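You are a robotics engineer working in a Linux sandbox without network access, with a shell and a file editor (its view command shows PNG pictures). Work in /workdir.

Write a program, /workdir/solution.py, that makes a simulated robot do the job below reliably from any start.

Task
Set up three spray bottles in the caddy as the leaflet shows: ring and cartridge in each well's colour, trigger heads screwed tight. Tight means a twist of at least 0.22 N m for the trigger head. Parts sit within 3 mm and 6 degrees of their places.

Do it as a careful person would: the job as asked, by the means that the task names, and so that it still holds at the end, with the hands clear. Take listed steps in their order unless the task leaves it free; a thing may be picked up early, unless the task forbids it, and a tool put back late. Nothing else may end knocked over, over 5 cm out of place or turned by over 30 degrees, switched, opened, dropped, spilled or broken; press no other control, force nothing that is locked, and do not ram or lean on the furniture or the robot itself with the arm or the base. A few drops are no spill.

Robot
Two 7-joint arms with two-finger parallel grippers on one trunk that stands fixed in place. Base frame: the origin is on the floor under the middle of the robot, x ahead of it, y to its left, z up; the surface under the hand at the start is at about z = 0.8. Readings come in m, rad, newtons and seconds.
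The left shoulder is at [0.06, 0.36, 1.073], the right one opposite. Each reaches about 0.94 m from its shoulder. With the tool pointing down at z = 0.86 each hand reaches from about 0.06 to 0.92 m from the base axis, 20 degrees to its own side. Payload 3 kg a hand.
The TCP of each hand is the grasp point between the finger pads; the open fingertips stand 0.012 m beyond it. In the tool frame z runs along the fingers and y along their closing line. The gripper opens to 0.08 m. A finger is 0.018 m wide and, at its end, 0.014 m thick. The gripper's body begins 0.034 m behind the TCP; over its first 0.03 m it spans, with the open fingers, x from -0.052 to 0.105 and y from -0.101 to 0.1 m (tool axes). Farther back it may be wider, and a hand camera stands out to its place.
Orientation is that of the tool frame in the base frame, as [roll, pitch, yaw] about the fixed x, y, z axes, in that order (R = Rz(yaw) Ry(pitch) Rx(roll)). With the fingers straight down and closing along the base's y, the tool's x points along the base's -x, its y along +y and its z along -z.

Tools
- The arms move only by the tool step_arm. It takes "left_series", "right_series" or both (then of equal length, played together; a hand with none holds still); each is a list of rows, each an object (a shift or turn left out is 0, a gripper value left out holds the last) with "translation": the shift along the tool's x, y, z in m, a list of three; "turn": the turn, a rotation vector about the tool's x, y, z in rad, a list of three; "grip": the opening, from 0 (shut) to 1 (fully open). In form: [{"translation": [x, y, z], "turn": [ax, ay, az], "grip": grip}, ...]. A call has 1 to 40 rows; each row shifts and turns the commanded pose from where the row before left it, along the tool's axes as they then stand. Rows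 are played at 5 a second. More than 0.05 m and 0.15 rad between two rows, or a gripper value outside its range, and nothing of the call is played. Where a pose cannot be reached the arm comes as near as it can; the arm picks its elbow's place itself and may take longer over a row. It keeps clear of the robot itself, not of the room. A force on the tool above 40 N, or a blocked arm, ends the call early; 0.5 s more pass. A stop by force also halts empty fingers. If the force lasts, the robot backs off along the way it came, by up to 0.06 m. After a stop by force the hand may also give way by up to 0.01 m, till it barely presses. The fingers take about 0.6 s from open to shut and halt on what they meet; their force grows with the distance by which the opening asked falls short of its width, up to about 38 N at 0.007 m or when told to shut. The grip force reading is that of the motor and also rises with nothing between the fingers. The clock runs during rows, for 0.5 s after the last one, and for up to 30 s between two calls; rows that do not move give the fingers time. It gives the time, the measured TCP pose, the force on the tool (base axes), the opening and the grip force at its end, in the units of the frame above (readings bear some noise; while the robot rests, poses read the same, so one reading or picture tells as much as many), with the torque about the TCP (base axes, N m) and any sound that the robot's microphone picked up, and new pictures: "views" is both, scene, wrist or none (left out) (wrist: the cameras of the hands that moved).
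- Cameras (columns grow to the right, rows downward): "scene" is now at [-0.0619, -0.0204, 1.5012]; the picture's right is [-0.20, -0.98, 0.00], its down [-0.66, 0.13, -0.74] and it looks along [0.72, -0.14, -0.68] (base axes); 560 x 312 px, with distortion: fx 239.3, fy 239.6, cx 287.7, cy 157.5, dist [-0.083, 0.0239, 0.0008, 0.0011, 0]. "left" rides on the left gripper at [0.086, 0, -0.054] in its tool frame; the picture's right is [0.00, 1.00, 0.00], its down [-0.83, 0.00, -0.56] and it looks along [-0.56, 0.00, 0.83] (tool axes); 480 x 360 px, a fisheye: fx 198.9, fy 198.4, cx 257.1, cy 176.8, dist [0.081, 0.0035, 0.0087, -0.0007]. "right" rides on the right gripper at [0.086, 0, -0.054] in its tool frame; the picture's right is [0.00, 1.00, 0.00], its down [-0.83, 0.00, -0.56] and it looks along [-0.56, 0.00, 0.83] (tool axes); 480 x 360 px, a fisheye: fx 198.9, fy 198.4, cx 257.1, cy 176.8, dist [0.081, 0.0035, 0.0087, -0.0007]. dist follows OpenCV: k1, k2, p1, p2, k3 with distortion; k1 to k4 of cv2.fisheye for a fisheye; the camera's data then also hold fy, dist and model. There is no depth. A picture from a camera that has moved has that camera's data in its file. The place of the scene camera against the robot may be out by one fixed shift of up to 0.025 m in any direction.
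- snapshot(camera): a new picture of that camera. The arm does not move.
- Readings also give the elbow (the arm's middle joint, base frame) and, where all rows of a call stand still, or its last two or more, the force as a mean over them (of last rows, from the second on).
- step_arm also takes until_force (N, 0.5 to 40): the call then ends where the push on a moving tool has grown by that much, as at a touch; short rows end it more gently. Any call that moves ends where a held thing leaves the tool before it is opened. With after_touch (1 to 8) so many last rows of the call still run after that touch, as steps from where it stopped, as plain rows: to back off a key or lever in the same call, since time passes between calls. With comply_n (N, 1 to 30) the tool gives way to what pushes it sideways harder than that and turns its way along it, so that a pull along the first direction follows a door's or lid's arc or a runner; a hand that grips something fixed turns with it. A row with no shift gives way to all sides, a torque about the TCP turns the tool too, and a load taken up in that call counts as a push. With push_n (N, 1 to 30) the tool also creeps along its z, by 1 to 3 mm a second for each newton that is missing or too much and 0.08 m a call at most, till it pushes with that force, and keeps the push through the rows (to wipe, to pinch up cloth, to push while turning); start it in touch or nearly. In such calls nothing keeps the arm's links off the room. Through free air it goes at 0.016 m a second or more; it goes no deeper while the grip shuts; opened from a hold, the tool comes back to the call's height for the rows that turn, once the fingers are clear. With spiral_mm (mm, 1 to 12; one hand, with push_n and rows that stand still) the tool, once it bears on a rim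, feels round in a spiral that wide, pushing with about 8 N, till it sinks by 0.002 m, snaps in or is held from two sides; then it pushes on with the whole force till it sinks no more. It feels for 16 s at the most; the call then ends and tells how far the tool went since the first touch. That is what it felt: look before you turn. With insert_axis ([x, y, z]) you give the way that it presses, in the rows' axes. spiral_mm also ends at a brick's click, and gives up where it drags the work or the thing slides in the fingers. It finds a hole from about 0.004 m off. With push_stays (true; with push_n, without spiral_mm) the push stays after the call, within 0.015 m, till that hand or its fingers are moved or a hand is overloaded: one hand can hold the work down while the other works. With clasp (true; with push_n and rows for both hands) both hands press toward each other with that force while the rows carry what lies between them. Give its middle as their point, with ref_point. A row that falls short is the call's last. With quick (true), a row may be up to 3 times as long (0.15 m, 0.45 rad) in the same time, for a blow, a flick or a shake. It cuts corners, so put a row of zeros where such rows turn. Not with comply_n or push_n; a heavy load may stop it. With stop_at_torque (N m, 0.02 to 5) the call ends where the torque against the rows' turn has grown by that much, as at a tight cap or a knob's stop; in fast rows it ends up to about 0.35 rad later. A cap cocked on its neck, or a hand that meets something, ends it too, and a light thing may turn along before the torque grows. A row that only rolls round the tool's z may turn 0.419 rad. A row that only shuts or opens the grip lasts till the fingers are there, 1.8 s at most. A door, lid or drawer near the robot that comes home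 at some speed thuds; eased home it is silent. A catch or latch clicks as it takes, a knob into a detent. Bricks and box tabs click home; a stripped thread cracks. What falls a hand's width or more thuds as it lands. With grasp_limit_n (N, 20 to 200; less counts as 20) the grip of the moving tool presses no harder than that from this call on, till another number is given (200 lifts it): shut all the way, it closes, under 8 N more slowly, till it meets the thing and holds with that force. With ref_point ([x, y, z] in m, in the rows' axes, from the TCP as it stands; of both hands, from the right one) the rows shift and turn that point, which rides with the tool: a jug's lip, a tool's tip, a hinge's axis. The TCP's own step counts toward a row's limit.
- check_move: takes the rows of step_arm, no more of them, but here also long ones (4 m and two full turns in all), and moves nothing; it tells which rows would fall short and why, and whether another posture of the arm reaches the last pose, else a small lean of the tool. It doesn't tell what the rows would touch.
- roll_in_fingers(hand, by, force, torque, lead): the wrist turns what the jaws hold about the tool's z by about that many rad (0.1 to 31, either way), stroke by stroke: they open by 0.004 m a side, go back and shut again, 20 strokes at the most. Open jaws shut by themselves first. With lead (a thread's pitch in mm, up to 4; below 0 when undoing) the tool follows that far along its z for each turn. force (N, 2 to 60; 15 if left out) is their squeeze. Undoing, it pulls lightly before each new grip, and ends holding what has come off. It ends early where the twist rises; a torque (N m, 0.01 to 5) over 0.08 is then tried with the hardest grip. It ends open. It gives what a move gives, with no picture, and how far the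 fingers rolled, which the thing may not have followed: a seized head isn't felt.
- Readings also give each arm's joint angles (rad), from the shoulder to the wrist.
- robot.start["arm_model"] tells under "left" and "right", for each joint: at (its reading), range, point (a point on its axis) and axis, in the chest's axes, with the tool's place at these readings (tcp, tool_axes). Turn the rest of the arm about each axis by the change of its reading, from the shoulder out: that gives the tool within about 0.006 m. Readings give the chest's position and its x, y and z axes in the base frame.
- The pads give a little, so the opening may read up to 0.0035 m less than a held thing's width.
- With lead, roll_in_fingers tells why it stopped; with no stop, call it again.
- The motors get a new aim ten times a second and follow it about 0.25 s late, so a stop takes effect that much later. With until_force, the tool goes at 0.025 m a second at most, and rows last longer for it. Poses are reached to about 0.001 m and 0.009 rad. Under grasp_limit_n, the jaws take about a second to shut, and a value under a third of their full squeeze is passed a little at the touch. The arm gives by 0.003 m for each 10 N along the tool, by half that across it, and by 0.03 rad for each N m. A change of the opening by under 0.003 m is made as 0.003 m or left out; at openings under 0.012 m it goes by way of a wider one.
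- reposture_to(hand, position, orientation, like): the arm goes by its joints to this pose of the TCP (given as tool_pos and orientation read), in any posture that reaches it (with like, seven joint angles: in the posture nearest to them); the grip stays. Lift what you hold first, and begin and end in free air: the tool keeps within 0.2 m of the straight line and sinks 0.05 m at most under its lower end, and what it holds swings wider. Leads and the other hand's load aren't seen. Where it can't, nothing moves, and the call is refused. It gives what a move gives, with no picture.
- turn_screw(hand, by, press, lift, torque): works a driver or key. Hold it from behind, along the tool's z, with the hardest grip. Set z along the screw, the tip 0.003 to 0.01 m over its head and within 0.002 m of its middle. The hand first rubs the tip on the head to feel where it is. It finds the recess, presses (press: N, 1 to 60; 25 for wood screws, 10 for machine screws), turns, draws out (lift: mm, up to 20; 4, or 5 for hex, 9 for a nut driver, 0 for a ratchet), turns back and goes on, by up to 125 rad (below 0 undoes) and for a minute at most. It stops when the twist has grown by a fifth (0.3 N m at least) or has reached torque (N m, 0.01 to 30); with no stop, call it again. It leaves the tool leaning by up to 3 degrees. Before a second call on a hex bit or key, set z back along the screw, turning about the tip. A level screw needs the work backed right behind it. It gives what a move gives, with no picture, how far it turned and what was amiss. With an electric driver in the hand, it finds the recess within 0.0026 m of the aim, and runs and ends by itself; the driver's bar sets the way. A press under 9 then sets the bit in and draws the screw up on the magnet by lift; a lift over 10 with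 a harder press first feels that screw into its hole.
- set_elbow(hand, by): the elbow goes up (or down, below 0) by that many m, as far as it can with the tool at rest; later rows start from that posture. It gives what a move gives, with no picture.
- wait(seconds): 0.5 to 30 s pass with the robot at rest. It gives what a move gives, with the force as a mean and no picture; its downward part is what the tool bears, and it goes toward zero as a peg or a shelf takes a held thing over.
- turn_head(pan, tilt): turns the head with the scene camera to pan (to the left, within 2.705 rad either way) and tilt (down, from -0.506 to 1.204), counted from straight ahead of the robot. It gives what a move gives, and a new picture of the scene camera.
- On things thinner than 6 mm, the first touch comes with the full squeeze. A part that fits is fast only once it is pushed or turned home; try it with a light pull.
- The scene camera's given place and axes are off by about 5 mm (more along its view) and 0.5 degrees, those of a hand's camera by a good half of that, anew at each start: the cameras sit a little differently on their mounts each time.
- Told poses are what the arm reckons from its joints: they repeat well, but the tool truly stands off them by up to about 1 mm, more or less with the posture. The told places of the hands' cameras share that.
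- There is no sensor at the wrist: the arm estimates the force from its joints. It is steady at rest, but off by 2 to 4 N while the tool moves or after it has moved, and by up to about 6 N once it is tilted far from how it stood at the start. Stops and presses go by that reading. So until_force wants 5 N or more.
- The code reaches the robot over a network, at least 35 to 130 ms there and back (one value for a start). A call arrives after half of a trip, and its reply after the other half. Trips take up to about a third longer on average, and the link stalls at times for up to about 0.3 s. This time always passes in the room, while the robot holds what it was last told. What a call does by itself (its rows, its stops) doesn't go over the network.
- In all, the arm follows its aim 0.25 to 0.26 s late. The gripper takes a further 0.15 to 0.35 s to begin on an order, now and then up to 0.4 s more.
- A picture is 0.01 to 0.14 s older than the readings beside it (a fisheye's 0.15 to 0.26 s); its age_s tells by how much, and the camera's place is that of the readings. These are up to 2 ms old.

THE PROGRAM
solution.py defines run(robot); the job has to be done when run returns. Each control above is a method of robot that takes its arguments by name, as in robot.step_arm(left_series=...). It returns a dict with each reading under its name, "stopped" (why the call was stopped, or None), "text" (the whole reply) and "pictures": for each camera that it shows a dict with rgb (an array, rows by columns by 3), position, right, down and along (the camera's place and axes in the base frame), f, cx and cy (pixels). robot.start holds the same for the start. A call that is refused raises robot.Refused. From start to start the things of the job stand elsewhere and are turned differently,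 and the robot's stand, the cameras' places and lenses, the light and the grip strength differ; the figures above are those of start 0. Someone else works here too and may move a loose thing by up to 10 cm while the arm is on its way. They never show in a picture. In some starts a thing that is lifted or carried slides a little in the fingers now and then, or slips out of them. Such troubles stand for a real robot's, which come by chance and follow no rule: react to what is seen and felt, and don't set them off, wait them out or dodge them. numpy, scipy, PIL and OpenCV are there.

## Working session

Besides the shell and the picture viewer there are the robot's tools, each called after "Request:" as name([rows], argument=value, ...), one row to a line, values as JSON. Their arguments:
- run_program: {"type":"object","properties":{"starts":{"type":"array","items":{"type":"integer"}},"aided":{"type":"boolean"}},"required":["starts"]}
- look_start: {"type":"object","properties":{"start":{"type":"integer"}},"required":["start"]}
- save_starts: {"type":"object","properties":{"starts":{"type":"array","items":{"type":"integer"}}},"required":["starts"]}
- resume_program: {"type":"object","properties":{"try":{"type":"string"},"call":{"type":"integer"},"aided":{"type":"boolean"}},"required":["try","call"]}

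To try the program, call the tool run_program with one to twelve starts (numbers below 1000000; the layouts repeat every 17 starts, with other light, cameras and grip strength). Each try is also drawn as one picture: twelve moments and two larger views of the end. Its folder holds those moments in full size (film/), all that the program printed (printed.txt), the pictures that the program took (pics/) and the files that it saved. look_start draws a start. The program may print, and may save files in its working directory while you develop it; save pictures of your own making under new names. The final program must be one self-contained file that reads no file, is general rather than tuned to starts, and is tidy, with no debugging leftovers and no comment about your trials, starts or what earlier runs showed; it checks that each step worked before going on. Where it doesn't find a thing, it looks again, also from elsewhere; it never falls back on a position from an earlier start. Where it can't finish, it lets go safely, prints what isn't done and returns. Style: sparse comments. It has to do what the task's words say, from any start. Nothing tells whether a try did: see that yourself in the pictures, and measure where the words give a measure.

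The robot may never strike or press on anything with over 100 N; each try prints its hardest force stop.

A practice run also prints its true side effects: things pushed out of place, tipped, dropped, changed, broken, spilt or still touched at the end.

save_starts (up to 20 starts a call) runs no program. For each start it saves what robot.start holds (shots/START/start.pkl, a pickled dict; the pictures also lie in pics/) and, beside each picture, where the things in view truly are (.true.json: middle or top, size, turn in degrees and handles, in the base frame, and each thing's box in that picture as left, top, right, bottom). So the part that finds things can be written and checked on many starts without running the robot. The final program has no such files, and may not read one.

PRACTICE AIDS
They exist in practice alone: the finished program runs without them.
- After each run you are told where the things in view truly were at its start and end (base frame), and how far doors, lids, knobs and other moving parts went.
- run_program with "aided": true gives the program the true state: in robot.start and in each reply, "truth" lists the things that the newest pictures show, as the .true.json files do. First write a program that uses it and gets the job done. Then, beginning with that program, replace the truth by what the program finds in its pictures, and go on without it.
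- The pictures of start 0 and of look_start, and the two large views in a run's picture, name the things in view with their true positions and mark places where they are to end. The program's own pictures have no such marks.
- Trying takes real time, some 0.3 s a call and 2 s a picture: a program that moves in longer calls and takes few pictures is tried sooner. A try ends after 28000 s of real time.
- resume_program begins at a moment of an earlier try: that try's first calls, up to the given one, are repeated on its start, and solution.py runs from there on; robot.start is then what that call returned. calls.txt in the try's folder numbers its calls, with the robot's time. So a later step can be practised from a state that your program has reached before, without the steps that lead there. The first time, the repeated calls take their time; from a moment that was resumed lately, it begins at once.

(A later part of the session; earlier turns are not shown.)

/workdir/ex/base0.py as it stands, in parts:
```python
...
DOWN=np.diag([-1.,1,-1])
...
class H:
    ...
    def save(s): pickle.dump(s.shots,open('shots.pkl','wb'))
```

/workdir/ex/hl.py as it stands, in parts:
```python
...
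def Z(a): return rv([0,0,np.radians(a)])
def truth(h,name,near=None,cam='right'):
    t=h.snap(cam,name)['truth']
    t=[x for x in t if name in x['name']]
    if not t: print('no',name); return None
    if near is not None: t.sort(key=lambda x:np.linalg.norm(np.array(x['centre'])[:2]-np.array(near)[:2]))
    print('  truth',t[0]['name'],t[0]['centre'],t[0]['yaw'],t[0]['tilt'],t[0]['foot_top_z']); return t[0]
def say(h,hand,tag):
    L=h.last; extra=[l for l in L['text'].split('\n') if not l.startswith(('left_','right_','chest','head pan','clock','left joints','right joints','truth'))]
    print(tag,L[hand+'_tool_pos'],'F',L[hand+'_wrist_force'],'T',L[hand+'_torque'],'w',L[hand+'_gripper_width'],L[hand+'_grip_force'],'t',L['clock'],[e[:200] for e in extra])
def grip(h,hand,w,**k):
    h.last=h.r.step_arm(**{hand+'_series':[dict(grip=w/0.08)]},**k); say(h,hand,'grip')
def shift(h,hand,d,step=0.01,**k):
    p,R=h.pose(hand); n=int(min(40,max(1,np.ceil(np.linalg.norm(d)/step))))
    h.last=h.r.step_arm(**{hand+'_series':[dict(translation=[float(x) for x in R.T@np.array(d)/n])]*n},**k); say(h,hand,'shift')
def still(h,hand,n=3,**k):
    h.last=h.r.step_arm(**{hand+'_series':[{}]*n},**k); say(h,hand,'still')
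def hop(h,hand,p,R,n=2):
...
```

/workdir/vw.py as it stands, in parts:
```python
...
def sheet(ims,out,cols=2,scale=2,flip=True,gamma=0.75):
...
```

```bash
cd /workdir; cat ex/base0.py ex/kin0.py ex/hl.py ex/e8.py; cat ex/cam.py; cat tr.py vw.py
```

```text
import numpy as np, pickle, os, time
from scipy.spatial.transform import Rotation as Rot
def rv(v): return Rot.from_rotvec(v).as_matrix()
DOWN=np.diag([-1.,1,-1])
CAMP=np.array([0.086,0,-0.054])
class H:
    def __init__(s,robot):
        s.r=robot; s.last=robot.start; s.start=pickle.load(open("/workdir/shots/14/start.pkl","rb")) if "arm_model" not in robot.start else robot.start; s.shots=[]
    def pose(s,h):
        return np.array(s.last[h+'_tool_pos']),Rot.from_euler('xyz',s.last[h+'_orientation']).as_matrix()
    def rows(s,h,p,R,step=0.04,ang=0.13,grip=None):
        p0,R0=s.pose(h)
        w=Rot.from_matrix(R0.T@R).as_rotvec()
        n=int(max(1,np.ceil(np.linalg.norm(p-p0)/step),np.ceil(np.linalg.norm(w)/ang)))
        out=[]
        for i in range(n):
            Ri=R0@rv(w*i/n)
            row=dict(translation=list(map(float,Ri.T@(p-p0)/n)),turn=list(map(float,w/n)))
            if grip is not None: row['grip']=grip
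            out.append(row)
        return out
    def go(s,h,p,R,step=0.04,ang=0.13,grip=None,**k):
        rows=s.rows(h,np.array(p),R,step,ang,grip)
        for i in range(0,len(rows),40):
            s.last=s.r.step_arm(**{h+'_series':rows[i:i+40]},**k)
        q,Q=s.pose(h)
        print(h,'go',np.round(p,4),'err',np.round((q-p)*1000,1),np.round(Rot.from_matrix(Q@R.T).as_rotvec(),3),s.last['stopped'],'F',s.last[h+'_wrist_force'],'w',s.last[h+'_gripper_width'],'t',s.last['clock'])
        return s.last
    def snap(s,h,tag=''):
        r=s.r.snapshot(camera=h)
        p=r['pictures'][h]; p=dict(p); p['tool']=s.pose(h); p['tag']=tag; p['hand']=h; p['truth']=r.get('truth')
        s.shots.append(p); return p
    def look(s,h,target,d,az,el,tag=''):
        # camera at distance d from target; az: direction of the view in the plane; el: view's angle below the horizontal
        pitch=np.radians(el)-np.arctan2(0.828,0.56)
        R=rv([0,0,np.radians(az)])@rv([0,pitch,0])@DOWN
        along=R@np.array([-0.56,0,0.828])
        p=np.array(target)-d*along-R@CAMP
        s.go(h,p,R); return s.snap(h,tag)
    def save(s): pickle.dump(s.shots,open('shots.pkl','wb'))
def skew_rot(axis,ang):
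    K=np.array([[0,-axis[2],axis[1]],[axis[2],0,-axis[0]],[-axis[1],axis[0],0]])
    return np.eye(3)+np.sin(ang)[:,None,None]*K+(1-np.cos(ang))[:,None,None]*(K@K)
class Chain:
    def __init__(s,start,hand):
        m=start['arm_model'][hand]; o=np.array(start['chest position'])
        s.at=np.array(m['at']); s.lim=np.array(m['range']); s.pt=np.array(m['point'])+o
        s.ax=np.array(m['axis']); s.ax/=np.linalg.norm(s.ax,axis=1)[:,None]
        s.tcp=np.array(m['tcp'])+o; s.R0=Rot.from_matrix(np.array(m['tool_axes']).T).as_matrix()
        s.home=np.array([0,0,0,1.9,0,1.25,-0.78])
    def fk(s,q):
        n=len(q); R=np.tile(np.eye(3),(n,1,1)); t=np.zeros((n,3)); A=np.empty((n,7,3)); P=np.empty((n,7,3))
        for i in range(7):
            A[:,i]=R@s.ax[i]; P[:,i]=R@s.pt[i]+t
            R=R@skew_rot(s.ax[i],q[:,i]-s.at[i]); t=P[:,i]-R@s.pt[i]
        return R@s.tcp+t,R@s.R0,A,P
    def ik(s,p,R,q,iters=60,pull=0.1):
        q=q.copy(); W=np.array([1,.3,2,.3,.4,.3,.1])
        for it in range(iters):
            c,C,A,P=s.fk(q)
            e=np.c_[p-c,0.2*Rot.from_matrix(R@C.transpose(0,2,1)).as_rotvec()]
            J=np.concatenate([np.cross(A,c[:,None]-P),0.2*A],2).transpose(0,2,1)
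            g=W*(s.home-q)+4*(np.maximum(s.lim[:,0]+.4-q,0)-np.maximum(q-s.lim[:,1]+.4,0))
            g*=pull*(it<iters-8)
            dq=g+(J.transpose(0,2,1)@np.linalg.solve(J@J.transpose(0,2,1)+2e-4*np.eye(6),e[...,None]-J@g[...,None]))[...,0]
            q=np.clip(q+dq/np.maximum(1,abs(dq).max(1)/0.4)[:,None],s.lim[:,0]+.03,s.lim[:,1]-.03)
        return q,np.linalg.norm(e,axis=1)
    def best(s,p,R):
        seeds=np.array([[0,0,0,1.9,a,b,c] for a,b in ((0,1.25),(2,1.5),(-2,1.5)) for c in (-2.6,-.78,1.0)])
        q,e=s.ik(np.array(p)[None],R[None],seeds)
        marg=np.minimum(q-s.lim[:,0],s.lim[:,1]-q)
        cost=1e3*e+(np.array([1,.3,2,.3,.4,.3,.1])*(q-s.home)**2).sum(1)+30*(np.maximum(0,.4-marg)**2).sum(1)
        k=cost.argmin(); return q[k],e[k]
def rep(h,hand,p,R):
    if not hasattr(h,'ch'): h.ch={k:Chain(h.start,k) for k in ('left','right')}
    q,e=h.ch[hand].best(p,R); t0=h.last['clock']
    try:
        h.last=h.r.reposture_to(hand=hand,position=[float(x) for x in p],orientation=[float(x) for x in Rot.from_matrix(R).as_euler('xyz')],like=[float(x) for x in q])
    except h.r.Refused as x:
        print('refused',x); return
    c,C=h.pose(hand); qq=np.array(h.last[hand+'_joint angles'])
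    print(hand,'rep',np.round(p,3),'ik',round(e,4),'q',np.round(q,2),'dq',np.round(abs(qq-q).max(),3),'err',np.round((c-p)*1000,1),np.round(Rot.from_matrix(C@R.T).as_rotvec(),3),'fk',np.round((h.ch[hand].fk(qq[None])[0][0]-c)*1000,1),'dt',round(h.last['clock']-t0,1),h.last['stopped'])
np.set_printoptions(suppress=True,linewidth=200)
def Z(a): return rv([0,0,np.radians(a)])
def truth(h,name,near=None,cam='right'):
    t=h.snap(cam,name)['truth']
    t=[x for x in t if name in x['name']]
    if not t: print('no',name); return None
    if near is not None: t.sort(key=lambda x:np.linalg.norm(np.array(x['centre'])[:2]-np.array(near)[:2]))
    print('  truth',t[0]['name'],t[0]['centre'],t[0]['yaw'],t[0]['tilt'],t[0]['foot_top_z']); return t[0]
def say(h,hand,tag):
    L=h.last; extra=[l for l in L['text'].split('\n') if not l.startswith(('left_','right_','chest','head pan','clock','left joints','right joints','truth'))]
    print(tag,L[hand+'_tool_pos'],'F',L[hand+'_wrist_force'],'T',L[hand+'_torque'],'w',L[hand+'_gripper_width'],L[hand+'_grip_force'],'t',L['clock'],[e[:200] for e in extra])
def grip(h,hand,w,**k):
    h.last=h.r.step_arm(**{hand+'_series':[dict(grip=w/0.08)]},**k); say(h,hand,'grip')
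def shift(h,hand,d,step=0.01,**k):
    p,R=h.pose(hand); n=int(min(40,max(1,np.ceil(np.linalg.norm(d)/step))))
    h.last=h.r.step_arm(**{hand+'_series':[dict(translation=[float(x) for x in R.T@np.array(d)/n])]*n},**k); say(h,hand,'shift')
def still(h,hand,n=3,**k):
    h.last=h.r.step_arm(**{hand+'_series':[{}]*n},**k); say(h,hand,'still')
def hop(h,hand,p,R,n=2):
    if not hasattr(h,'ch'): h.ch={k:Chain(h.start,k) for k in ('left','right')}
    ch=h.ch[hand]; q,e=ch.best(p,R); q0=np.array(h.last[hand+'_joint angles']); t0=h.last['clock']
    for i in range(1,n+1):
        qi=q0+(q-q0)*i/n; c,C=[a[0] for a in ch.fk(qi[None])[:2]]
        if i==n: c,C=np.array(p),R
        h.last=h.r.reposture_to(hand=hand,position=[float(x) for x in c],orientation=[float(x) for x in Rot.from_matrix(C).as_euler('xyz')],like=[float(x) for x in qi])
        print('hop',np.round(qi,2),np.round(c,3),round(h.last['clock']-t0,1))
def turn(h,hand,a,n,dz=0,**k):
    h.last=h.r.step_arm(**{hand+'_series':[dict(turn=[0,0,a/n],translation=[0,0,dz/n])]*n},**k); say(h,hand,'turn j7=%.2f'%h.last[hand+'_joint angles'][6])
def run(robot):
    h=H(robot); r='right'
    W=np.array([0.536,-0.0795,0]); Pp=np.array([0.685,-0.30,0])
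    shift(h,r,[0,0,0.12],0.02)
    R=Z(90+180)@rv([0,np.radians(86),0])@DOWN
    rep(h,r,Pp+[0,0,1.085],R); rep(h,r,Pp+[0,0,1.045],R); truth(h,'trigger',Pp)
    shift(h,r,[0,0,-0.025],0.005,until_force=6); truth(h,'trigger',Pp)
    shift(h,r,[0,0,-0.07],0.007,until_force=6); truth(h,'trigger',Pp)
    shift(h,r,[0,0,-0.04],0.003,until_force=6); truth(h,'trigger',Pp)
    grip(h,r,0.042); t=truth(h,'trigger',Pp)
    p,R=h.pose(r); shift(h,r,[0,0,t['centre'][2]+0.02-p[2]],0.004); shift(h,r,-R[:,2]*0.05,0.01); t=truth(h,'trigger',Pp)
    shift(h,r,[0,0,0.12],0.03)
    c=np.array(t['centre']); n=c[:2]-Pp[:2]; yaw=np.degrees(np.arctan2(n[1],n[0])); print('nozzle',yaw)
    yaw=t['yaw']+90+180*round((yaw-t['yaw']-90)/180)
    top=c[2]+0.078
    hop(h,r,Pp+[0,0,1.1],Z(yaw)@DOWN,1); truth(h,'trigger',Pp)
    rep(h,r,Pp+[0,0,top+0.04],Z(yaw)@DOWN);truth(h,'trigger',Pp)
    shift(h,r,[0,0,-0.04-0.007],0.01); grip(h,r,0); truth(h,'trigger',Pp)
    shift(h,r,[0,0,0.14],0.015); truth(h,'trigger',Pp)
    hop(h,r,W+[0,0,1.11],Z(170)@DOWN,1); truth(h,'trigger',W)
    h.save()
import numpy as np, cv2, pickle
from scipy.spatial.transform import Rotation as Rot
def rv(v): return Rot.from_rotvec(v).as_matrix()
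class V:
    def __init__(s,p,d=np.zeros(7)):
        s.p=p; s.rgb=p['rgb']; s.set(d)
        s.g=cv2.GaussianBlur(s.rgb.astype(np.float32).mean(2),(0,0),0.6)
    def set(s,d):
        p=s.p; R=np.stack([p['right'],p['down'],p['along']],1); U,_,W=np.linalg.svd(R); R=U@W
        s.c=p['position']+R@d[:3]; s.R=R@rv(d[3:6]); s.fs=1+d[6]
    def proj(s,P):
        q=(P-s.c)@s.R; r=np.hypot(q[...,0],q[...,1])+1e-12; t=np.arctan2(r,q[...,2]); k=s.p['dist']; t2=t*t
        td=t*(1+t2*(k[0]+t2*(k[1]+t2*(k[2]+t2*k[3]))))*s.fs
        return np.stack([s.p['f']*td*q[...,0]/r+s.p['cx'],s.p['fy']*td*q[...,1]/r+s.p['cy']],-1)
    def rect(s,o,u,v,ur,vr,res):
        a=np.arange(ur[0],ur[1],res); b=np.arange(vr[0],vr[1],res)
        P=np.array(o)+a[None,:,None]*np.array(u)+b[:,None,None]*np.array(v)
        uv=s.proj(P).astype(np.float32)
        return cv2.remap(s.rgb,uv[...,0],uv[...,1],cv2.INTER_CUBIC)
def grid(im,ur,vr,res,step=0.01):
    im=(255*(im/255.)**0.75).astype(np.uint8).copy(); o=im.copy()
    for x in np.arange(np.ceil(ur[0]/step),ur[1]/step):
        i=int(round((x*step-ur[0])/res)); cv2.line(o,(i,0),(i,im.shape[0]),(255,255,0) if x else (255,0,0),1); cv2.putText(im,str(int(round(x*step*1000))),(i+1,12),0,0.4,(255,255,0)); cv2.putText(o,str(int(round(x*step*1000))),(i+1,12),0,0.4,(255,255,0))
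    for x in np.arange(np.ceil(vr[0]/step),vr[1]/step):
        i=int(round((x*step-vr[0])/res)); cv2.line(o,(0,i),(im.shape[1],i),(255,255,0) if x else (255,0,0),1); cv2.putText(im,str(int(round(x*step*1000))),(1,i-1),0,0.4,(255,255,0)); cv2.putText(o,str(int(round(x*step*1000))),(1,i-1),0,0.4,(255,255,0))
    return cv2.addWeighted(im,0.7,o,0.3,0)
import json,glob
def things(s):
    th={}
    for c in ['scene','right','left']:
        for t in json.load(open(f'shots/{s}/pics/000_{c}.true.json'))['things']:
            th[(t['name'],tuple(t['centre']))]=t
    return [th[k] for k in sorted(th)]
if __name__=='__main__':
  for s in range(17):
    th=things(s)
    b=[t for t in th if t['name']=='bottle caddy board'][0]
    c=[t for t in th if t['name']=='bottle caddy'][0]
    l=([t for t in th if 'leaflet' in t['name']] or [dict(centre=[0,0],yaw=0)])[0]
    print('---',s, 'board',b['centre'],b['yaw'],'caddy',c['centre'],c['yaw'],'leaf',l['centre'][:2],l['yaw'])
    o=''
    for t in th:
        if 'caddy' in t['name']: continue
        n=t['name'].replace('refill cartridge','C').replace('code ring','R').replace('square bottle','B').replace('trigger head','H').replace('blue ','b').replace('green ','g').replace('red ','r')
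        o+=f" {n}({round((t['centre'][0]-b['centre'][0])*1000)},{round((t['centre'][1]-b['centre'][1])*1000)}"+(f" y{t.get('yaw',0):.0f}" if n=='H' or t.get('tilt') else '')+(f" t{t.get('tilt')} z{t['centre'][2]}" if t.get('tilt') not in (0,101) else '')+')'
    print(o)
import sys,cv2,numpy as np
def sheet(ims,out,cols=2,scale=2,flip=True,gamma=0.75):
    L=[]
    for im in ims:
        if isinstance(im,str): im=cv2.imread(im)[:,:,::-1]
        im=np.ascontiguousarray(im)
        if flip: im=im[::-1,::-1]
        im=cv2.resize(im,None,fx=scale,fy=scale,interpolation=cv2.INTER_CUBIC) if scale!=1 else im
        L.append((255*(im/255.)**gamma).astype(np.uint8))
    h=max(i.shape[0] for i in L); w=max(i.shape[1] for i in L)
    rows=(len(L)+cols-1)//cols
    W=np.zeros((rows*h,cols*w,3),np.uint8)
    for k,im in enumerate(L): W[k//cols*h:k//cols*h+im.shape[0],k%cols*w:k%cols*w+im.shape[1]]=im
    cv2.imwrite(out,W[:,:,::-1])
```

```bash
cd /workdir; python3 tr.py; ls start0/pics shots/0/pics runs/010_start14; cat runs/010_start14/printed.txt | cut -c1-250 | tail -40
```

```text
--- 0 board [0.72, -0.13, 0.863] -90.0 caddy [0.685, -0.13, 0.833] -90.0 leaf [0.709, 0.513] -77.0
 bR(126,-251) bC(62,-238) gR(28,-377) gC(-156,40) rR(-82,-395 y-102 t31 z0.816) rC(42,-189) B(-12,348) B(62,162) B(108,302) H(-137,-140 y68) H(99,-56 y145) H(152,223 y-99)
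--- 1 board [0.67, -0.23, 0.863] -90.0 caddy [0.635, -0.23, 0.833] -90.0 leaf [0.698, 0.424] -90.0
 bR(-165,-367 y84 t32 z0.817) bC(-105,-365) gR(81,-207) gC(-131,-210) rR(108,-338) rC(144,-154) B(-135,119) B(-109,365) B(-9,413 y97 t19 z0.865) H(-152,-109 y39) H(38,262 y84) H(92,-33 y-127)
--- 2 board [0.67, -0.18, 0.863] -90.0 caddy [0.635, -0.18, 0.833] -90.0 leaf [0.631, 0.463] -81.0
 bR(-148,-84) bC(16,-360) gR(159,-279) gC(-157,-302) rR(-150,0) rC(35,-69) B(-5,227) B(-1,370) B(141,213) H(-68,-394 y42) H(116,-165 y-149) H(153,-35 y-118)
--- 3 board [0.67, -0.23, 0.863] -90.0 caddy [0.635, -0.23, 0.833] -90.0 leaf [0.652, 0.441] -92.0
 bR(170,-15 y36 t24 z0.815) bC(-38,-318) gR(-89,-259) gC(65,-129) rR(-59,-398 y-6 t27 z0.815) rC(115,-386) B(-12,294) B(68,356) B(137,87) H(-161,107 y72) H(102,236 y50) H(145,-192 y9 t111 z0.836)
--- 4 board [0.72, -0.18, 0.863] -90.0 caddy [0.685, -0.18, 0.833] -90.0 leaf [0.731, 0.484] -88.0
 bR(56,-166) bC(-44,-371) gR(20,-371) gC(124,-263) rR(-155,-189) rC(-127,-332) B(-121,185) B(-5,231) B(155,189) H(-114,-14 y100) H(-4,371 y80 t104 z0.834) H(157,5 y-179 t100 z0.835)
--- 5 board [0.67, -0.23, 0.863] -90.0 caddy [0.635, -0.23, 0.833] -90.0 leaf [0.675, 0.423] -94.0
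 bR(-166,-266 y-62 t30 z0.816) bC(-10,-336) gR(-150,-390 y118 t27 z0.815) gC(-120,-13) measuring jug(305,380) rR(103,-59) rC(12,-389) B(-129,326) B(11,327) B(95,273) H(-135,-154 y66) H(-108,105 y-136) H(76,28 y-141)
--- 6 board [0.57, -0.23, 0.863] -90.0 caddy [0.535, -0.23, 0.833] -90.0 leaf [0.594, 0.411] -88.0
 bR(74,-27) bC(145,-161) btrigger(358,253 tNone z1.032) gR(-89,-396 y-13 t29 z0.816) gC(-150,-368) rR(17,-386) rC(143,-227) B(15,328) B(107,166) B(107,252) H(-150,-64 y29) H(39,77 y66) H(162,-84 y-52 t112 z0.838)
--- 7 board [0.62, -0.28, 0.863] -90.0 caddy [0.585, -0.28, 0.833] -90.0 leaf [0.629, 0.345] -89.0
 bR(154,-273) bC(103,-202) gR(-6,-377) gC(98,-418 y-171 t86 z0.812) measuring jug(305,380) rR(-166,-39 y11 t30 z0.816) rC(-135,-310) B(-86,359) B(32,339) B(143,68) H(-146,44 y70) H(82,-34 y-82) H(160,-133 y-100)
--- 8 board [0.62, -0.13, 0.863] -90.0 caddy [0.585, -0.13, 0.833] -90.0 leaf [0.59, 0.543] -90.0
 bR(-131,-161) bC(40,-418 y-178 t86 z0.812) gR(-113,-359) gC(-2,-337) rR(-120,-50) rC(154,-226) spray head(351,202) B(-105,366) B(93,332) B(101,230) H(-142,157 y41) H(-107,74 y-124) H(74,155 y-101)
--- 9 board [0.62, -0.08, 0.863] -90.0 caddy [0.585, -0.08, 0.833] -90.0 leaf [0.606, 0.555] -99.0
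 bR(-142,60) bC(130,-86) gR(118,-313) gC(-106,-372) nail brush(280,-210) rR(-170,-119 y32 t24 z0.815) rC(-95,-299) B(-105,363) B(101,81) B(151,244) H(-148,-12 y-161 t106 z0.837) H(51,-411 y-82 t89 z0.82) H(123,-190 y5 t115 z0.847)
--- 10 board [0.67, -0.18, 0.863] -90.0 caddy [0.635, -0.18, 0.833] -90.0 leaf [0.658, 0.472] -96.0
 bR(144,-311) bC(68,-114) gR(14,-380) gC(71,-422 y-5 t87 z0.812) rR(-31,-264) rC(-151,-355) B(-149,307) B(-40,377) B(97,76) H(-142,114 y59) H(101,-216 y170) H(107,238 y0 t99 z0.833)
--- 11 board [0.72, -0.23, 0.863] -90.0 caddy [0.685, -0.23, 0.833] -90.0 leaf [0.67, 0.428] -82.0
 bR(62,-367) bC(154,-325) gR(-109,-388) gC(186,-56 y-88 t86 z0.812) rR(169,-142 y143 t25 z0.815) rC(-149,-47) B(-137,40) B(-14,366) B(-10,245) H(-150,-138 y54) H(51,-6 y67) H(94,299 y-115)
--- 12 board [0.62, -0.23, 0.863] -90.0 caddy [0.585, -0.23, 0.833] -90.0 leaf [0.643, 0.425] -90.0
 bR(-47,-281) bnozzle(358,253 tNone z1.068) bC(129,-225) gR(-119,-343) gC(139,-363) rR(42,-385) rC(121,-53) B(-87,373) B(27,361) B(116,300) H(-151,101 y60 t96 z0.832) H(-140,-141 y72) H(151,49 y-42 t118 z0.844)
--- 13 board [0.57, -0.18, 0.863] -90.0 caddy [0.535, -0.18, 0.833] -90.0 leaf [0.526, 0.471] -83.0
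 bR(-91,-379) bC(4,-381) gR(-139,-278) gC(133,-370) rR(-112,-123) rC(-13,-243) B(-157,174) B(-137,317) B(-38,234) H(78,-113 y-175 t100 z0.836) H(84,206 y51) H(98,70 y140)
--- 14 board [0.57, -0.18, 0.863] -90.0 caddy [0.535, -0.18, 0.833] -90.0 leaf [0.572, 0.481] -88.0
 bR(56,-361) bC(120,-288) gR(-134,-45) gC(71,-54) rR(-44,-278) rC(-151,-152) B(-154,62) B(-118,451 y-179 t90 z0.825) B(-92,269) H(39,67 y84) H(41,260 y161) H(154,-96 y-13)
--- 15 board [0.67, -0.23, 0.863] -90.0 caddy [0.635, -0.23, 0.833] -90.0 leaf [0, 0] 0
 bR(140,-303) bnozzle(358,253 tNone z1.068) bC(47,-94) btrigger(358,253 tNone z1.032) gR(28,-249) gC(-13,-306) rR(66,-342) rC(-111,-69) B(-140,77) B(-125,321) B(36,328) H(66,-155 y-110) H(147,-23 y34 t109 z0.833) H(149,-123 y-97)
--- 16 board [0.62, -0.13, 0.863] -90.0 caddy [0.585, -0.13, 0.833] -90.0 leaf [0.604, 0.539] -93.0
 bR(133,-376) bC(-155,-143) gR(114,-283) gC(-138,-86) measuring jug(305,380) rR(-169,-250 y-73 t25 z0.815) rC(40,39) B(-129,306) B(-125,138) B(94,276) H(-29,255 y-28) H(0,-241 y166) H(63,-86 y-110)
runs/010_start14:
calls.txt
film
film.png
pics
printed.txt
shots.pkl
solution.py

shots/0/pics:
000_left.json
000_left.png
000_left.true.json
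000_right.json
000_right.png
000_right.true.json
000_scene.json
000_scene.png
000_scene.true.json

start0/pics:
000_left.json
000_left.png
000_right.json
000_right.png
000_scene.json
000_scene.png
shift [0.5353, -0.0804, 1.085] F [1.6, 2.3, -3.1] T [0.43, -0.56, -0.17] w 0.0348 26.5 t 106.4 []
right rep [ 0.685 -0.3    1.085] ik 0.0 q [-0.25  0.47  0.    1.74  1.36  1.73  0.9 ] dq 0.004 err [ 0.   0.9 -0.1] [-0.002 -0.002  0.003] fk [-0.2 -0.8  0.6] dt 2.9 None
right rep [ 0.685 -0.3    1.045] ik 0.0 q [-0.26  0.53  0.01  1.74  1.35  1.71  0.84] dq 0.003 err [-0.3 -0.1  0.4] [-0.002 -0.003 -0.   ] fk [ 0.2 -0.   0.3] dt 1.8 None
  truth trigger head [0.672, -0.298, 1.02] -90.0 1 [0.941, 1.099]
shift [0.685, -0.3004, 1.026] F [2.7, 2.2, -1.6] T [0.31, -0.39, 0.12] w 0.0348 27.0 t 112.9 ["stopped in row 5 (right hand): the force on the tool changed by as much as was asked; the commanded pose now lies on the row's line, as far along as the to
  truth trigger head [0.672, -0.298, 1.001] -89.0 1 [0.922, 1.08]
shift [0.6849, -0.3004, 1.0259] F [1.3, 1.8, -0.7] T [0.22, -0.43, -0.09] w 0.0348 26.6 t 114.0 ["stopped in row 2 (right hand): the force on the tool changed by as much as was asked; the commanded pose now lies on the row's line, as far along as the
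  truth trigger head [0.672, -0.298, 1.001] -89.0 1 [0.922, 1.079]
shift [0.6853, -0.3, 0.9864] F [0.6, 1.9, -1.1] T [0.29, -0.37, -0.09] w 0.0348 26.6 t 117.4 []
  truth trigger head [0.673, -0.298, 0.961] -89.0 2 [0.882, 1.04]
grip [0.6852, -0.3, 0.9863] F [0.4, 1.9, -0.8] T [0.27, -0.37, -0.1] w 0.0416 0.1 t 118.7 []
  truth trigger head [0.67, -0.299, 0.948] -89.0 3 [0.868, 1.028]
shift [0.6853, -0.2998, 0.9682] F [1.2, 1.9, -0.7] T [0.25, -0.35, 0.06] w 0.0416 0.0 t 120.3 []
shift [0.6857, -0.3466, 0.9707] F [3.6, 2.6, -1.9] T [0.16, -0.51, 0.08] w 0.0409 0.0 t 121.8 []
  truth trigger head [0.665, -0.315, 0.924] -66.0 3 [0.844, 1.004]
shift [0.6857, -0.3501, 1.0913] F [2.3, 1.5, -0.6] T [0.2, -0.3, -0.13] w 0.0416 0.1 t 123.3 []
nozzle -143.13010235415598
hop [ 0.02  0.23  0.09  1.7  -0.02  1.22 -3.45] [ 0.685 -0.3    1.1  ] 6.7
  truth trigger head [0.666, -0.31, 0.894] -79.0 0 [0.816, 0.972]
right rep [ 0.685 -0.3    1.042] ik 0.0 q [ 0.    0.27  0.1   1.8  -0.03  1.08 -3.44] dq 0.044 err [0.1 0.3 0. ] [ 0.     0.    -0.002] fk [0.4 0.4 0.5] dt 1.1 None
  truth trigger head [0.666, -0.31, 0.894] -79.0 0 [0.816, 0.972]
shift [0.6852, -0.3001, 0.9951] F [0.5, 1.4, -0.5] T [-0.18, -0.09, 0.14] w 0.0416 0.1 t 132.7 []
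grip [0.6852, -0.3001, 0.9951] F [0.6, 1.6, -0.6] T [-0.2, -0.07, 0.15] w 0.0 18.6 t 134.6 []
  truth trigger head [0.666, -0.31, 0.894] -79.0 0 [0.816, 0.972]
shift [0.6846, -0.3003, 1.1353] F [0.9, 0.2, -0.7] T [0.09, -0.12, -0.01] w 0.0 19.4 t 137.2 []
  truth trigger head [0.666, -0.31, 0.894] -79.0 0 [0.816, 0.972]
hop [ 0.35 -0.01  0.18  1.98  0.    1.17 -2.44] [ 0.536 -0.08   1.11 ] 2.4
  truth trigger head [0.605, -0.119, 0.836] 84.0 101 [0.803, 0.869]
```

View /workdir/start0/pics/000_scene.png

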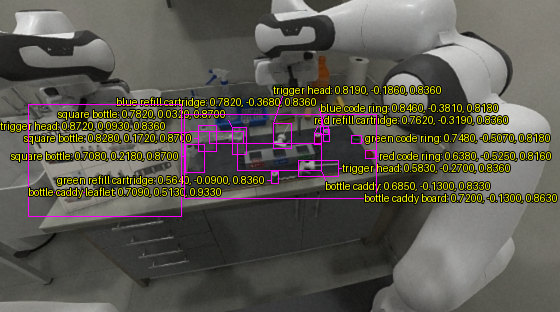

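```bash
cd /workdir; cat > ex/e9.py <<'EOF'
def turn(h,hand,a,n,dz=0,**k):
    h.last=h.r.step_arm(**{hand+'_series':[dict(turn=[0,0,a/n],translation=[0,0,dz/n])]*n},**k); say(h,hand,'turn j7=%.2f'%h.last[hand+'_joint angles'][6])
def run(robot):
    h=H(robot); r='right'
    Pp=np.array([0.6807,-0.307,0]); yaw=191
    t=truth(h,'square bottle',[0.532,-0.085]); W=np.array(t['centre'])*[1,1,0]
    grip(h,r,0.05)
    hop(h,r,Pp+[0,0,1.05],Z(yaw)@DOWN,1); truth(h,'trigger',Pp)
    shift(h,r,[0,0,-0.085],0.012); grip(h,r,0); truth(h,'trigger',Pp)
    shift(h,r,[0,0,0.14],0.015); truth(h,'trigger',Pp)
    hop(h,r,W+[0,0,1.11],Z(190)@DOWN,1); still(h,r); truth(h,'trigger',W)
    shift(h,r,[0,0,-0.015],0.005); truth(h,'trigger',W)
    shift(h,r,[0,0,-0.08],0.008,until_force=8); truth(h,'trigger',W)
    shift(h,r,[0,0,-0.05],0.003,until_force=10); truth(h,'trigger',W)
    for k in range(8):
        turn(h,r,np.pi/6,3,push_n=8,stop_at_torque=0.3); truth(h,'trigger',W)
    truth(h,'square bottle',W); truth(h,'caddy')
    h.save()
EOF
cat ex/base0.py ex/kin0.py ex/hl.py ex/e9.py > solution.py; tail -3 runs/010_start14/calls.txt | cut -c1-200
```

```text
109 137.3 s snapshot
110 139.6 s reposture_to
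111 139.7 s snapshot
```

Request:
resume_program(try="010_start14", call=111, aided=true)

```text
start 14: the program ran to its end; ended at 171 s after 36 calls; force stops 0; side effects: caddy head1 is still touched; picture: runs/011_start14/film.png
truly, at the start (base frame, m): square bottle middle [0.416, -0.118, 0.87], turned 83.0 degrees; red code ring middle [0.526, -0.458, 0.818], turned 45.0 degrees; red refill cartridge middle [0.419, -0.332, 0.836], turned 67.0 degrees; square bottle middle [0.452, 0.271, 0.825], turned -179.0 degrees; blue code ring middle [0.626, -0.541, 0.818], turned 53.0 degrees; blue refill cartridge middle [0.69, -0.468, 0.836], turned -82.0 degrees; square bottle middle [0.478, 0.089, 0.87], turned -39.0 degrees; green code ring middle [0.436, -0.225, 0.818], turned 171.0 degrees; green refill cartridge middle [0.641, -0.234, 0.836], turned 0.0 degrees; trigger head middle [0.724, -0.276, 0.824], turned -13.0 degrees; trigger head middle [0.611, 0.08, 0.836], turned 161.0 degrees; trigger head middle [0.609, -0.113, 0.836], turned 84.0 degrees; bottle caddy middle [0.535, -0.18, 0.833], turned -90.0 degrees; bottle caddy leaflet middle [0.572, 0.481, 0.933], turned -88.0 degrees; bottle caddy board middle [0.57, -0.18, 0.863], turned -90.0 degrees
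truly, at the end (base frame, m): square bottle middle [0.535, -0.078, 0.875], turned 87.0 degrees; red code ring middle [0.535, -0.077, 0.909], turned 31.0 degrees; red refill cartridge middle [0.534, -0.077, 0.912], turned 60.0 degrees; square bottle middle [0.452, 0.271, 0.825], turned -179.0 degrees; blue code ring middle [0.626, -0.541, 0.818], turned 53.0 degrees; blue refill cartridge middle [0.69, -0.468, 0.836], turned -82.0 degrees; square bottle middle [0.535, -0.18, 0.874], turned -90.0 degrees; green code ring middle [0.436, -0.225, 0.818], turned 171.0 degrees; green refill cartridge middle [0.641, -0.234, 0.836], turned 0.0 degrees; trigger head middle [0.724, -0.276, 0.824], turned -13.0 degrees; trigger head middle [0.543, -0.087, 0.907], turned 40.0 degrees; trigger head middle [0.609, -0.113, 0.836], turned 84.0 degrees; bottle caddy middle [0.535, -0.18, 0.833], turned -90.0 degrees; bottle caddy board middle [0.57, -0.18, 0.863], turned -90.0 degrees; sponge middle [0.841, -0.261, 0.816]; spray head middle [0.921, 0.022, 0.945], turned -97.0 degrees
truly, parts that move: blue nozzle turns from 0 (shut) to 90 (open) degrees: 0 at the start, 0 to 0 on the way, 0 at the end; blue trigger turns from 0 (shut) to 30 (open) degrees: -0 at the start, -0 to -0 on the way, -0 at the end; kitchen cleaner trigger turns from 0 (shut) to 20 (open) degrees: -0 at the start, -0 to -0 on the way, -0 at the end
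 0.0184 27.4 t 149.4 []
  truth trigger head [0.673, -0.306, 1.033] -79.0 1 [0.955, 1.112]
hop [ 0.36 -0.01  0.18  1.98  0.    1.17 -2.78] [ 0.535 -0.079  1.11 ] 1.5
still [0.5353, -0.0788, 1.1098] F [0.5, 0.1, -1.5] T [0.0, 0.0, -0.11] w 0.0184 27.5 t 152.1 []
  truth trigger head [0.527, -0.079, 1.038] -80.0 1 [0.96, 1.117]
shift [0.5353, -0.0793, 1.0951] F [1.1, 0.4, -1.8] T [0.03, -0.12, -0.1] w 0.0184 27.3 t 153.3 []
  truth trigger head [0.528, -0.079, 1.024] -80.0 1 [0.945, 1.102]
shift [0.5346, -0.0787, 1.0149] F [0.7, -0.2, -0.9] T [-0.12, 0.02, 0.01] w 0.0184 26.9 t 157.1 []
  truth trigger head [0.527, -0.079, 0.943] -80.0 1 [0.865, 1.022]
shift [0.5347, -0.0793, 0.9809] F [2.0, 0.4, -0.8] T [-0.12, 0.08, -0.15] w 0.0184 27.2 t 160.7 ["stopped in row 15 (right hand): the force on the tool changed by as much as was asked; the commanded pose now lies on the row's line, as far along as the tool got"]
  truth trigger head [0.525, -0.081, 0.909] -80.0 2 [0.83, 0.989]
turn j7=-2.24 [0.5349, -0.078, 0.9801] F [-2.3, 1.6, 9.2] T [-0.14, 0.11, 0.01] w 0.0184 26.7 t 161.9 []
  truth trigger head [0.526, -0.075, 0.909] -110.0 2 [0.83, 0.988]
turn j7=-1.72 [0.535, -0.0778, 0.9799] F [-0.9, 0.5, 6.7] T [-0.05, -0.01, 0.01] w 0.0184 27.0 t 163.1 []
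  truth trigger head [0.529, -0.071, 0.909] -140.0 2 [0.83, 0.988]
turn j7=-1.20 [0.5353, -0.0781, 0.9796] F [-0.5, 2.0, 7.2] T [0.11, -0.08, -0.08] w 0.0184 26.9 t 164.4 []
  truth trigger head [0.534, -0.069, 0.909] -170.0 2 [0.829, 0.988]
turn j7=-0.68 [0.5356, -0.0786, 0.9796] F [1.5, 1.2, 7.4] T [0.06, 0.04, -0.04] w 0.0184 27.2 t 165.6 []
  truth trigger head [0.54, -0.069, 0.908] 160.0 2 [0.829, 0.988]
turn j7=-0.16 [0.5365, -0.0787, 0.9794] F [1.7, 1.5, 9.7] T [0.01, 0.03, 0.04] w 0.0184 26.5 t 166.8 []
  truth trigger head [0.544, -0.073, 0.908] 130.0 2 [0.829, 0.987]
turn j7=0.36 [0.5363, -0.0789, 0.9792] F [1.9, -0.9, 5.3] T [0.21, -0.03, -0.01] w 0.0184 27.2 t 168.2 []
  truth trigger head [0.546, -0.077, 0.908] 100.0 2 [0.829, 0.987]
turn j7=0.89 [0.5361, -0.0795, 0.9787] F [1.5, -2.3, 6.9] T [-0.02, -0.2, -0.09] w 0.0184 27.3 t 169.4 []
  truth trigger head [0.546, -0.083, 0.908] 70.0 2 [0.828, 0.987]
turn j7=1.40 [0.5365, -0.0798, 0.9785] F [1.7, -1.7, 7.7] T [-0.15, 0.08, -0.01] w 0.0184 27.2 t 170.6 []
  truth trigger head [0.543, -0.087, 0.907] 40.0 2 [0.828, 0.987]
  truth square bottle [0.535, -0.078, 0.875] 87.0 2 [0.815, 0.934]
  truth bottle caddy [0.535, -0.18, 0.833] -90.0 0 [0.812, 0.853]
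```

```bash
cd /workdir; cat runs/011_start14/printed.txt | cut -c1-200 | head -14; tail -3 runs/011_start14/calls.txt; python3 -c "
import pickle,vw
S=pickle.load(open('runs/011_start14/shots.pkl','rb'))
print(len(S))
vw.sheet([S[i]['rgb'] for i in (1,2,4,5,7,10)],'v/a.png',cols=3,scale=1.3)"
```

```text
  truth square bottle [0.535, -0.079, 0.874] 90.0 0 [0.816, 0.932]
grip [0.5356, -0.0793, 1.1102] F [0.7, 0.4, -0.9] T [0.16, -0.16, -0.16] w 0.0503 0.0 t 141.3 []
hop [ 0.05  0.24  0.04  1.81 -0.01  1.09 -3.24] [ 0.681 -0.307  1.05 ] 2.1
  truth trigger head [0.671, -0.3, 0.894] -92.0 0 [0.816, 0.972]
shift [0.6809, -0.3074, 0.9662] F [0.7, 0.9, -0.3] T [-0.03, -0.2, -0.01] w 0.0503 0.0 t 145.6 []
grip [0.68, -0.3026, 0.9658] F [-1.5, 8.1, 2.0] T [0.31, -0.01, -0.01] w 0.0184 27.1 t 146.8 []
  truth trigger head [0.672, -0.302, 0.894] -79.0 1 [0.816, 0.973]
shift [0.6807, -0.3064, 1.1049] F [0.6, -0.3, -1.4] T [0.19, -0.12, 0.01] w 0.0184 27.4 t 149.4 []
  truth trigger head [0.673, -0.306, 1.033] -79.0 1 [0.955, 1.112]
hop [ 0.36 -0.01  0.18  1.98  0.    1.17 -2.78] [ 0.535 -0.079  1.11 ] 1.5
still [0.5353, -0.0788, 1.1098] F [0.5, 0.1, -1.5] T [0.0, 0.0, -0.11] w 0.0184 27.5 t 152.1 []
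  truth trigger head [0.527, -0.079, 1.038] -80.0 1 [0.96, 1.117]
shift [0.5353, -0.0793, 1.0951] F [1.1, 0.4, -1.8] T [0.03, -0.12, -0.1] w 0.0184 27.3 t 153.3 []
  truth trigger head [0.528, -0.079, 1.024] -80.0 1 [0.945, 1.102]
145 170.7 s snapshot
146 170.7 s snapshot
147 170.8 s snapshot
18
```

View /workdir/v/a.png

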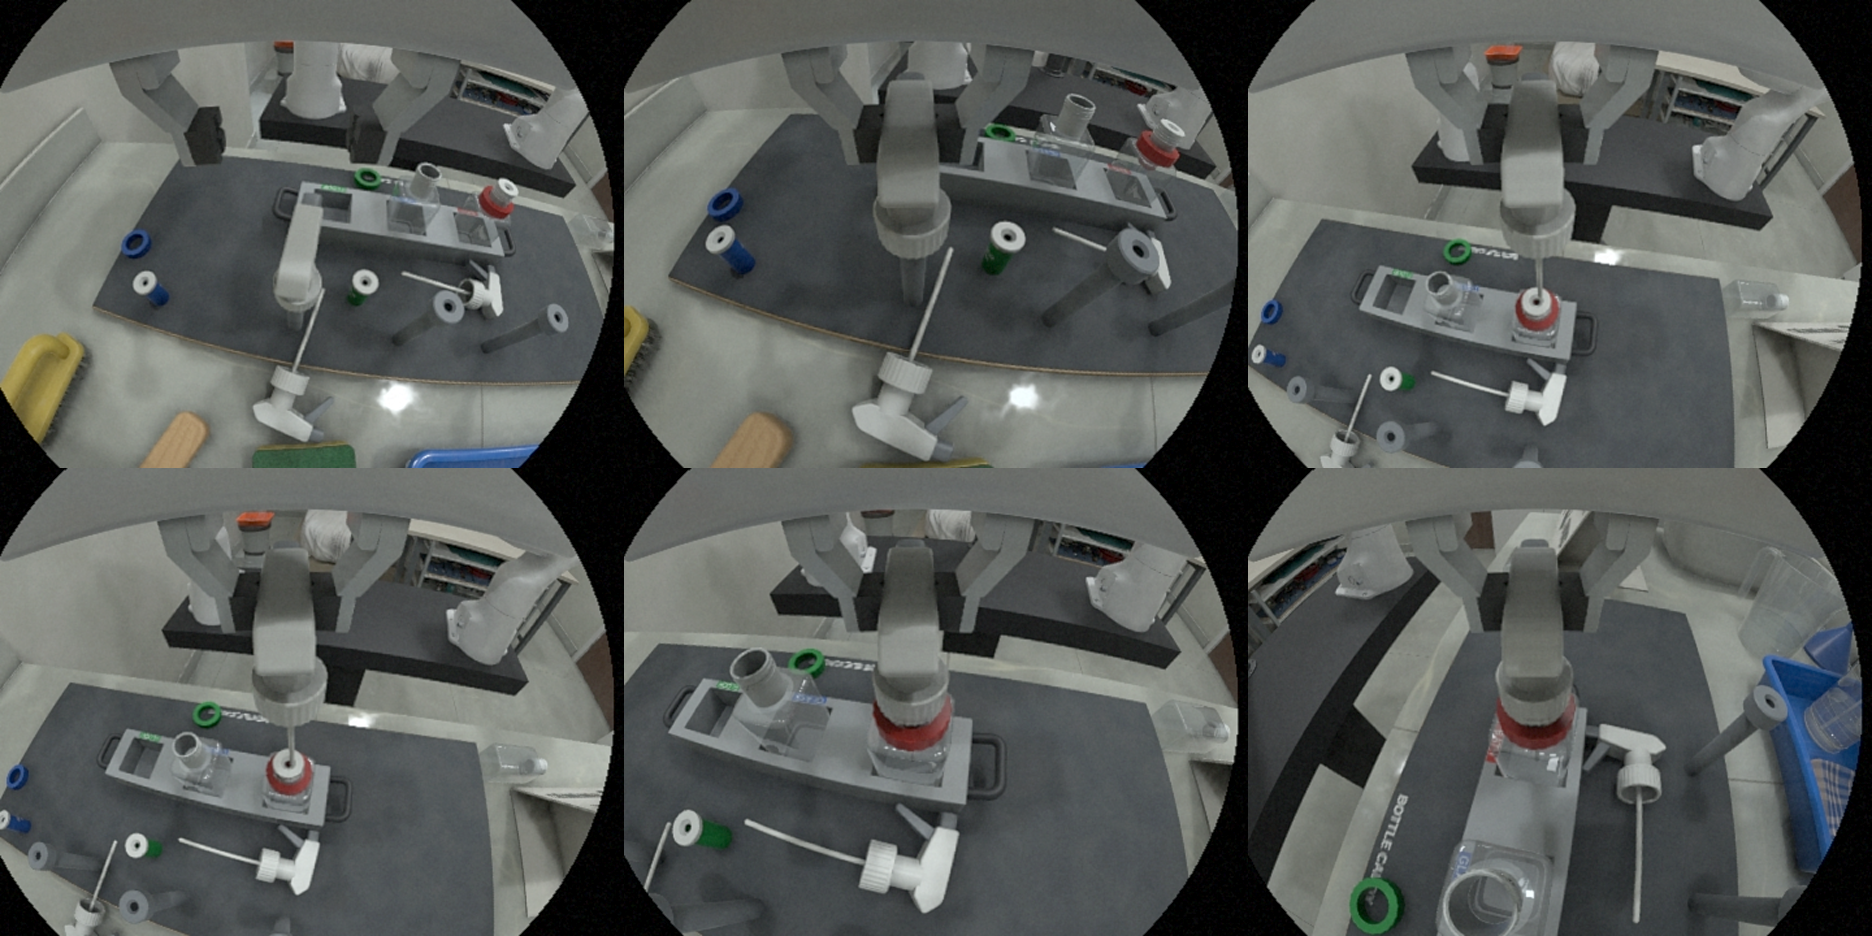

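```bash
cd /workdir; cat > ex/e10.py <<'EOF'
def turn(h,hand,a,n,dz=0,**k):
    h.last=h.r.step_arm(**{hand+'_series':[dict(turn=[0,0,a/n],translation=[0,0,dz/n])]*n},**k); say(h,hand,'turn j7=%.2f'%h.last[hand+'_joint angles'][6])
def run(robot):
    h=H(robot); r='right'; W=[0.535,-0.079]
    for k in range(4):
        grip(h,r,0.04)
        shift(h,r,[0,0,0.026],0.013)
        turn(h,r,-np.pi,8); truth(h,'trigger',W)
        shift(h,r,[0,0,-0.026],0.013)
        grip(h,r,0)
        turn(h,r,np.pi,16,push_n=8,stop_at_torque=0.3); truth(h,'trigger',W)
        if h.last['stopped']: break
    still(h,r,4)
    truth(h,'square bottle',W); truth(h,'caddy')
    h.save()
EOF
sed -i 's/\[e\[:200\] for e in extra\]/[e[:300] for e in extra]/' ex/hl.py
cat ex/base0.py ex/kin0.py ex/hl.py ex/e10.py > solution.py
```

```text
(no output)
```

Request:
resume_program(try="011_start14", call=147, aided=true)

```text
start 14: the program ran to its end; ended at 195 s after 19 calls; force stops 0; side effects: caddy head1 is still touched; picture: runs/012_start14/film.png
truly, at the start (base frame, m): square bottle middle [0.416, -0.118, 0.87], turned 83.0 degrees; red code ring middle [0.526, -0.458, 0.818], turned 45.0 degrees; red refill cartridge middle [0.419, -0.332, 0.836], turned 67.0 degrees; square bottle middle [0.452, 0.271, 0.825], turned -179.0 degrees; blue code ring middle [0.626, -0.541, 0.818], turned 53.0 degrees; blue refill cartridge middle [0.69, -0.468, 0.836], turned -82.0 degrees; square bottle middle [0.478, 0.089, 0.87], turned -39.0 degrees; green code ring middle [0.436, -0.225, 0.818], turned 171.0 degrees; green refill cartridge middle [0.641, -0.234, 0.836], turned 0.0 degrees; trigger head middle [0.724, -0.276, 0.824], turned -13.0 degrees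; trigger head middle [0.611, 0.08, 0.836], turned 161.0 degrees; trigger head middle [0.609, -0.113, 0.836], turned 84.0 degrees; bottle caddy middle [0.535, -0.18, 0.833], turned -90.0 degrees; bottle caddy leaflet middle [0.572, 0.481, 0.933], turned -88.0 degrees; bottle caddy board middle [0.57, -0.18, 0.863], turned -90.0 degrees
truly, at the end (base frame, m): square bottle middle [0.536, -0.079, 0.874], turned 93.0 degrees; red code ring middle [0.537, -0.079, 0.909], turned 37.0 degrees; red refill cartridge middle [0.537, -0.079, 0.911], turned 66.0 degrees; square bottle middle [0.452, 0.271, 0.825], turned -179.0 degrees; blue code ring middle [0.626, -0.541, 0.818], turned 53.0 degrees; blue refill cartridge middle [0.69, -0.468, 0.836], turned -82.0 degrees; square bottle middle [0.535, -0.18, 0.874], turned -90.0 degrees; green code ring middle [0.436, -0.225, 0.818], turned 171.0 degrees; green refill cartridge middle [0.641, -0.234, 0.836], turned 0.0 degrees; trigger head middle [0.724, -0.276, 0.824], turned -13.0 degrees; trigger head middle [0.549, -0.08, 0.904], turned 85.0 degrees; trigger head middle [0.609, -0.113, 0.836], turned 84.0 degrees; bottle caddy middle [0.535, -0.179, 0.833], turned -90.0 degrees; bottle caddy board middle [0.57, -0.18, 0.863], turned -90.0 degrees; sponge middle [0.841, -0.261, 0.816]; plastic tray middle [0.91, -0.04, 0.826], turned -90.0 degrees
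truly, parts that move: blue nozzle turns from 0 (shut) to 90 (open) degrees: 0 at the start, 0 to 0 on the way, 0 at the end; kitchen cleaner trigger turns from 0 (shut) to 20 (open) degrees: -0 at the start, -0 to -0 on the way, -0 at the end
grip [0.5363, -0.08, 0.9789] F [1.4, 1.1, -0.7] T [0.01, -0.06, -0.09] w 0.0405 0.0 t 172.4 []
shift [0.5354, -0.0789, 0.9996] F [0.0, 1.4, -2.1] T [-0.02, -0.13, -0.13] w 0.0405 0.1 t 173.4 []
turn j7=-1.73 [0.5349, -0.0791, 1.0001] F [1.7, 1.2, -1.0] T [-0.02, 0.06, -0.04] w 0.0405 0.0 t 175.5 []
  truth trigger head [0.545, -0.09, 0.906] 41.0 0 [0.828, 0.984]
shift [0.535, -0.0788, 0.9748] F [0.4, 0.6, -1.0] T [0.1, -0.15, 0.01] w 0.0405 0.1 t 176.6 []
grip [0.535, -0.0787, 0.9749] F [0.5, 0.6, -1.0] T [0.1, -0.15, 0.02] w 0.019 27.0 t 177.7 []
turn j7=1.40 [0.5359, -0.0799, 0.9729] F [1.4, -1.7, 8.8] T [-0.39, -0.1, 0.03] w 0.019 26.6 t 181.5 []
  truth trigger head [0.527, -0.069, 0.905] -140.0 0 [0.827, 0.983]
grip [0.5358, -0.0798, 0.9731] F [0.9, 1.6, -1.4] T [-0.14, -0.12, 0.03] w 0.0401 0.2 t 183.1 []
shift [0.5352, -0.0791, 0.9954] F [2.2, 0.0, -1.7] T [0.16, 0.0, 0.02] w 0.0401 0.0 t 184.1 []
turn j7=-1.73 [0.5352, -0.0793, 0.9949] F [0.9, 0.1, -0.5] T [0.13, -0.15, -0.14] w 0.0401 0.1 t 186.2 []
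  truth trigger head [0.526, -0.071, 0.905] -130.0 0 [0.827, 0.983]
shift [0.5355, -0.0796, 0.969] F [1.3, 0.0, 0.3] T [0.17, -0.09, 0.0] w 0.0401 0.0 t 187.3 []
grip [0.5356, -0.0796, 0.9691] F [0.5, 0.4, 0.3] T [0.12, -0.17, -0.07] w 0.0217 27.2 t 188.4 []
turn j7=0.79 [0.5357, -0.0788, 0.9676] F [1.2, 0.3, -0.4] T [-0.07, 0.1, -0.11] w 0.0217 27.0 t 193.0 ['stopped in row 15 (right hand): the torque grew by the amount asked; the commanded pose is now the measured one']
  truth trigger head [0.549, -0.08, 0.904] 85.0 0 [0.826, 0.982]
still [0.536, -0.079, 0.9676] F [1.2, 0.6, -0.8] T [-0.05, 0.11, -0.1] w 0.0217 27.2 t 194.5 []
  truth square bottle [0.536, -0.079, 0.874] 93.0 0 [0.816, 0.932]
  truth bottle caddy [0.535, -0.179, 0.833] -90.0 0 [0.812, 0.853]
```

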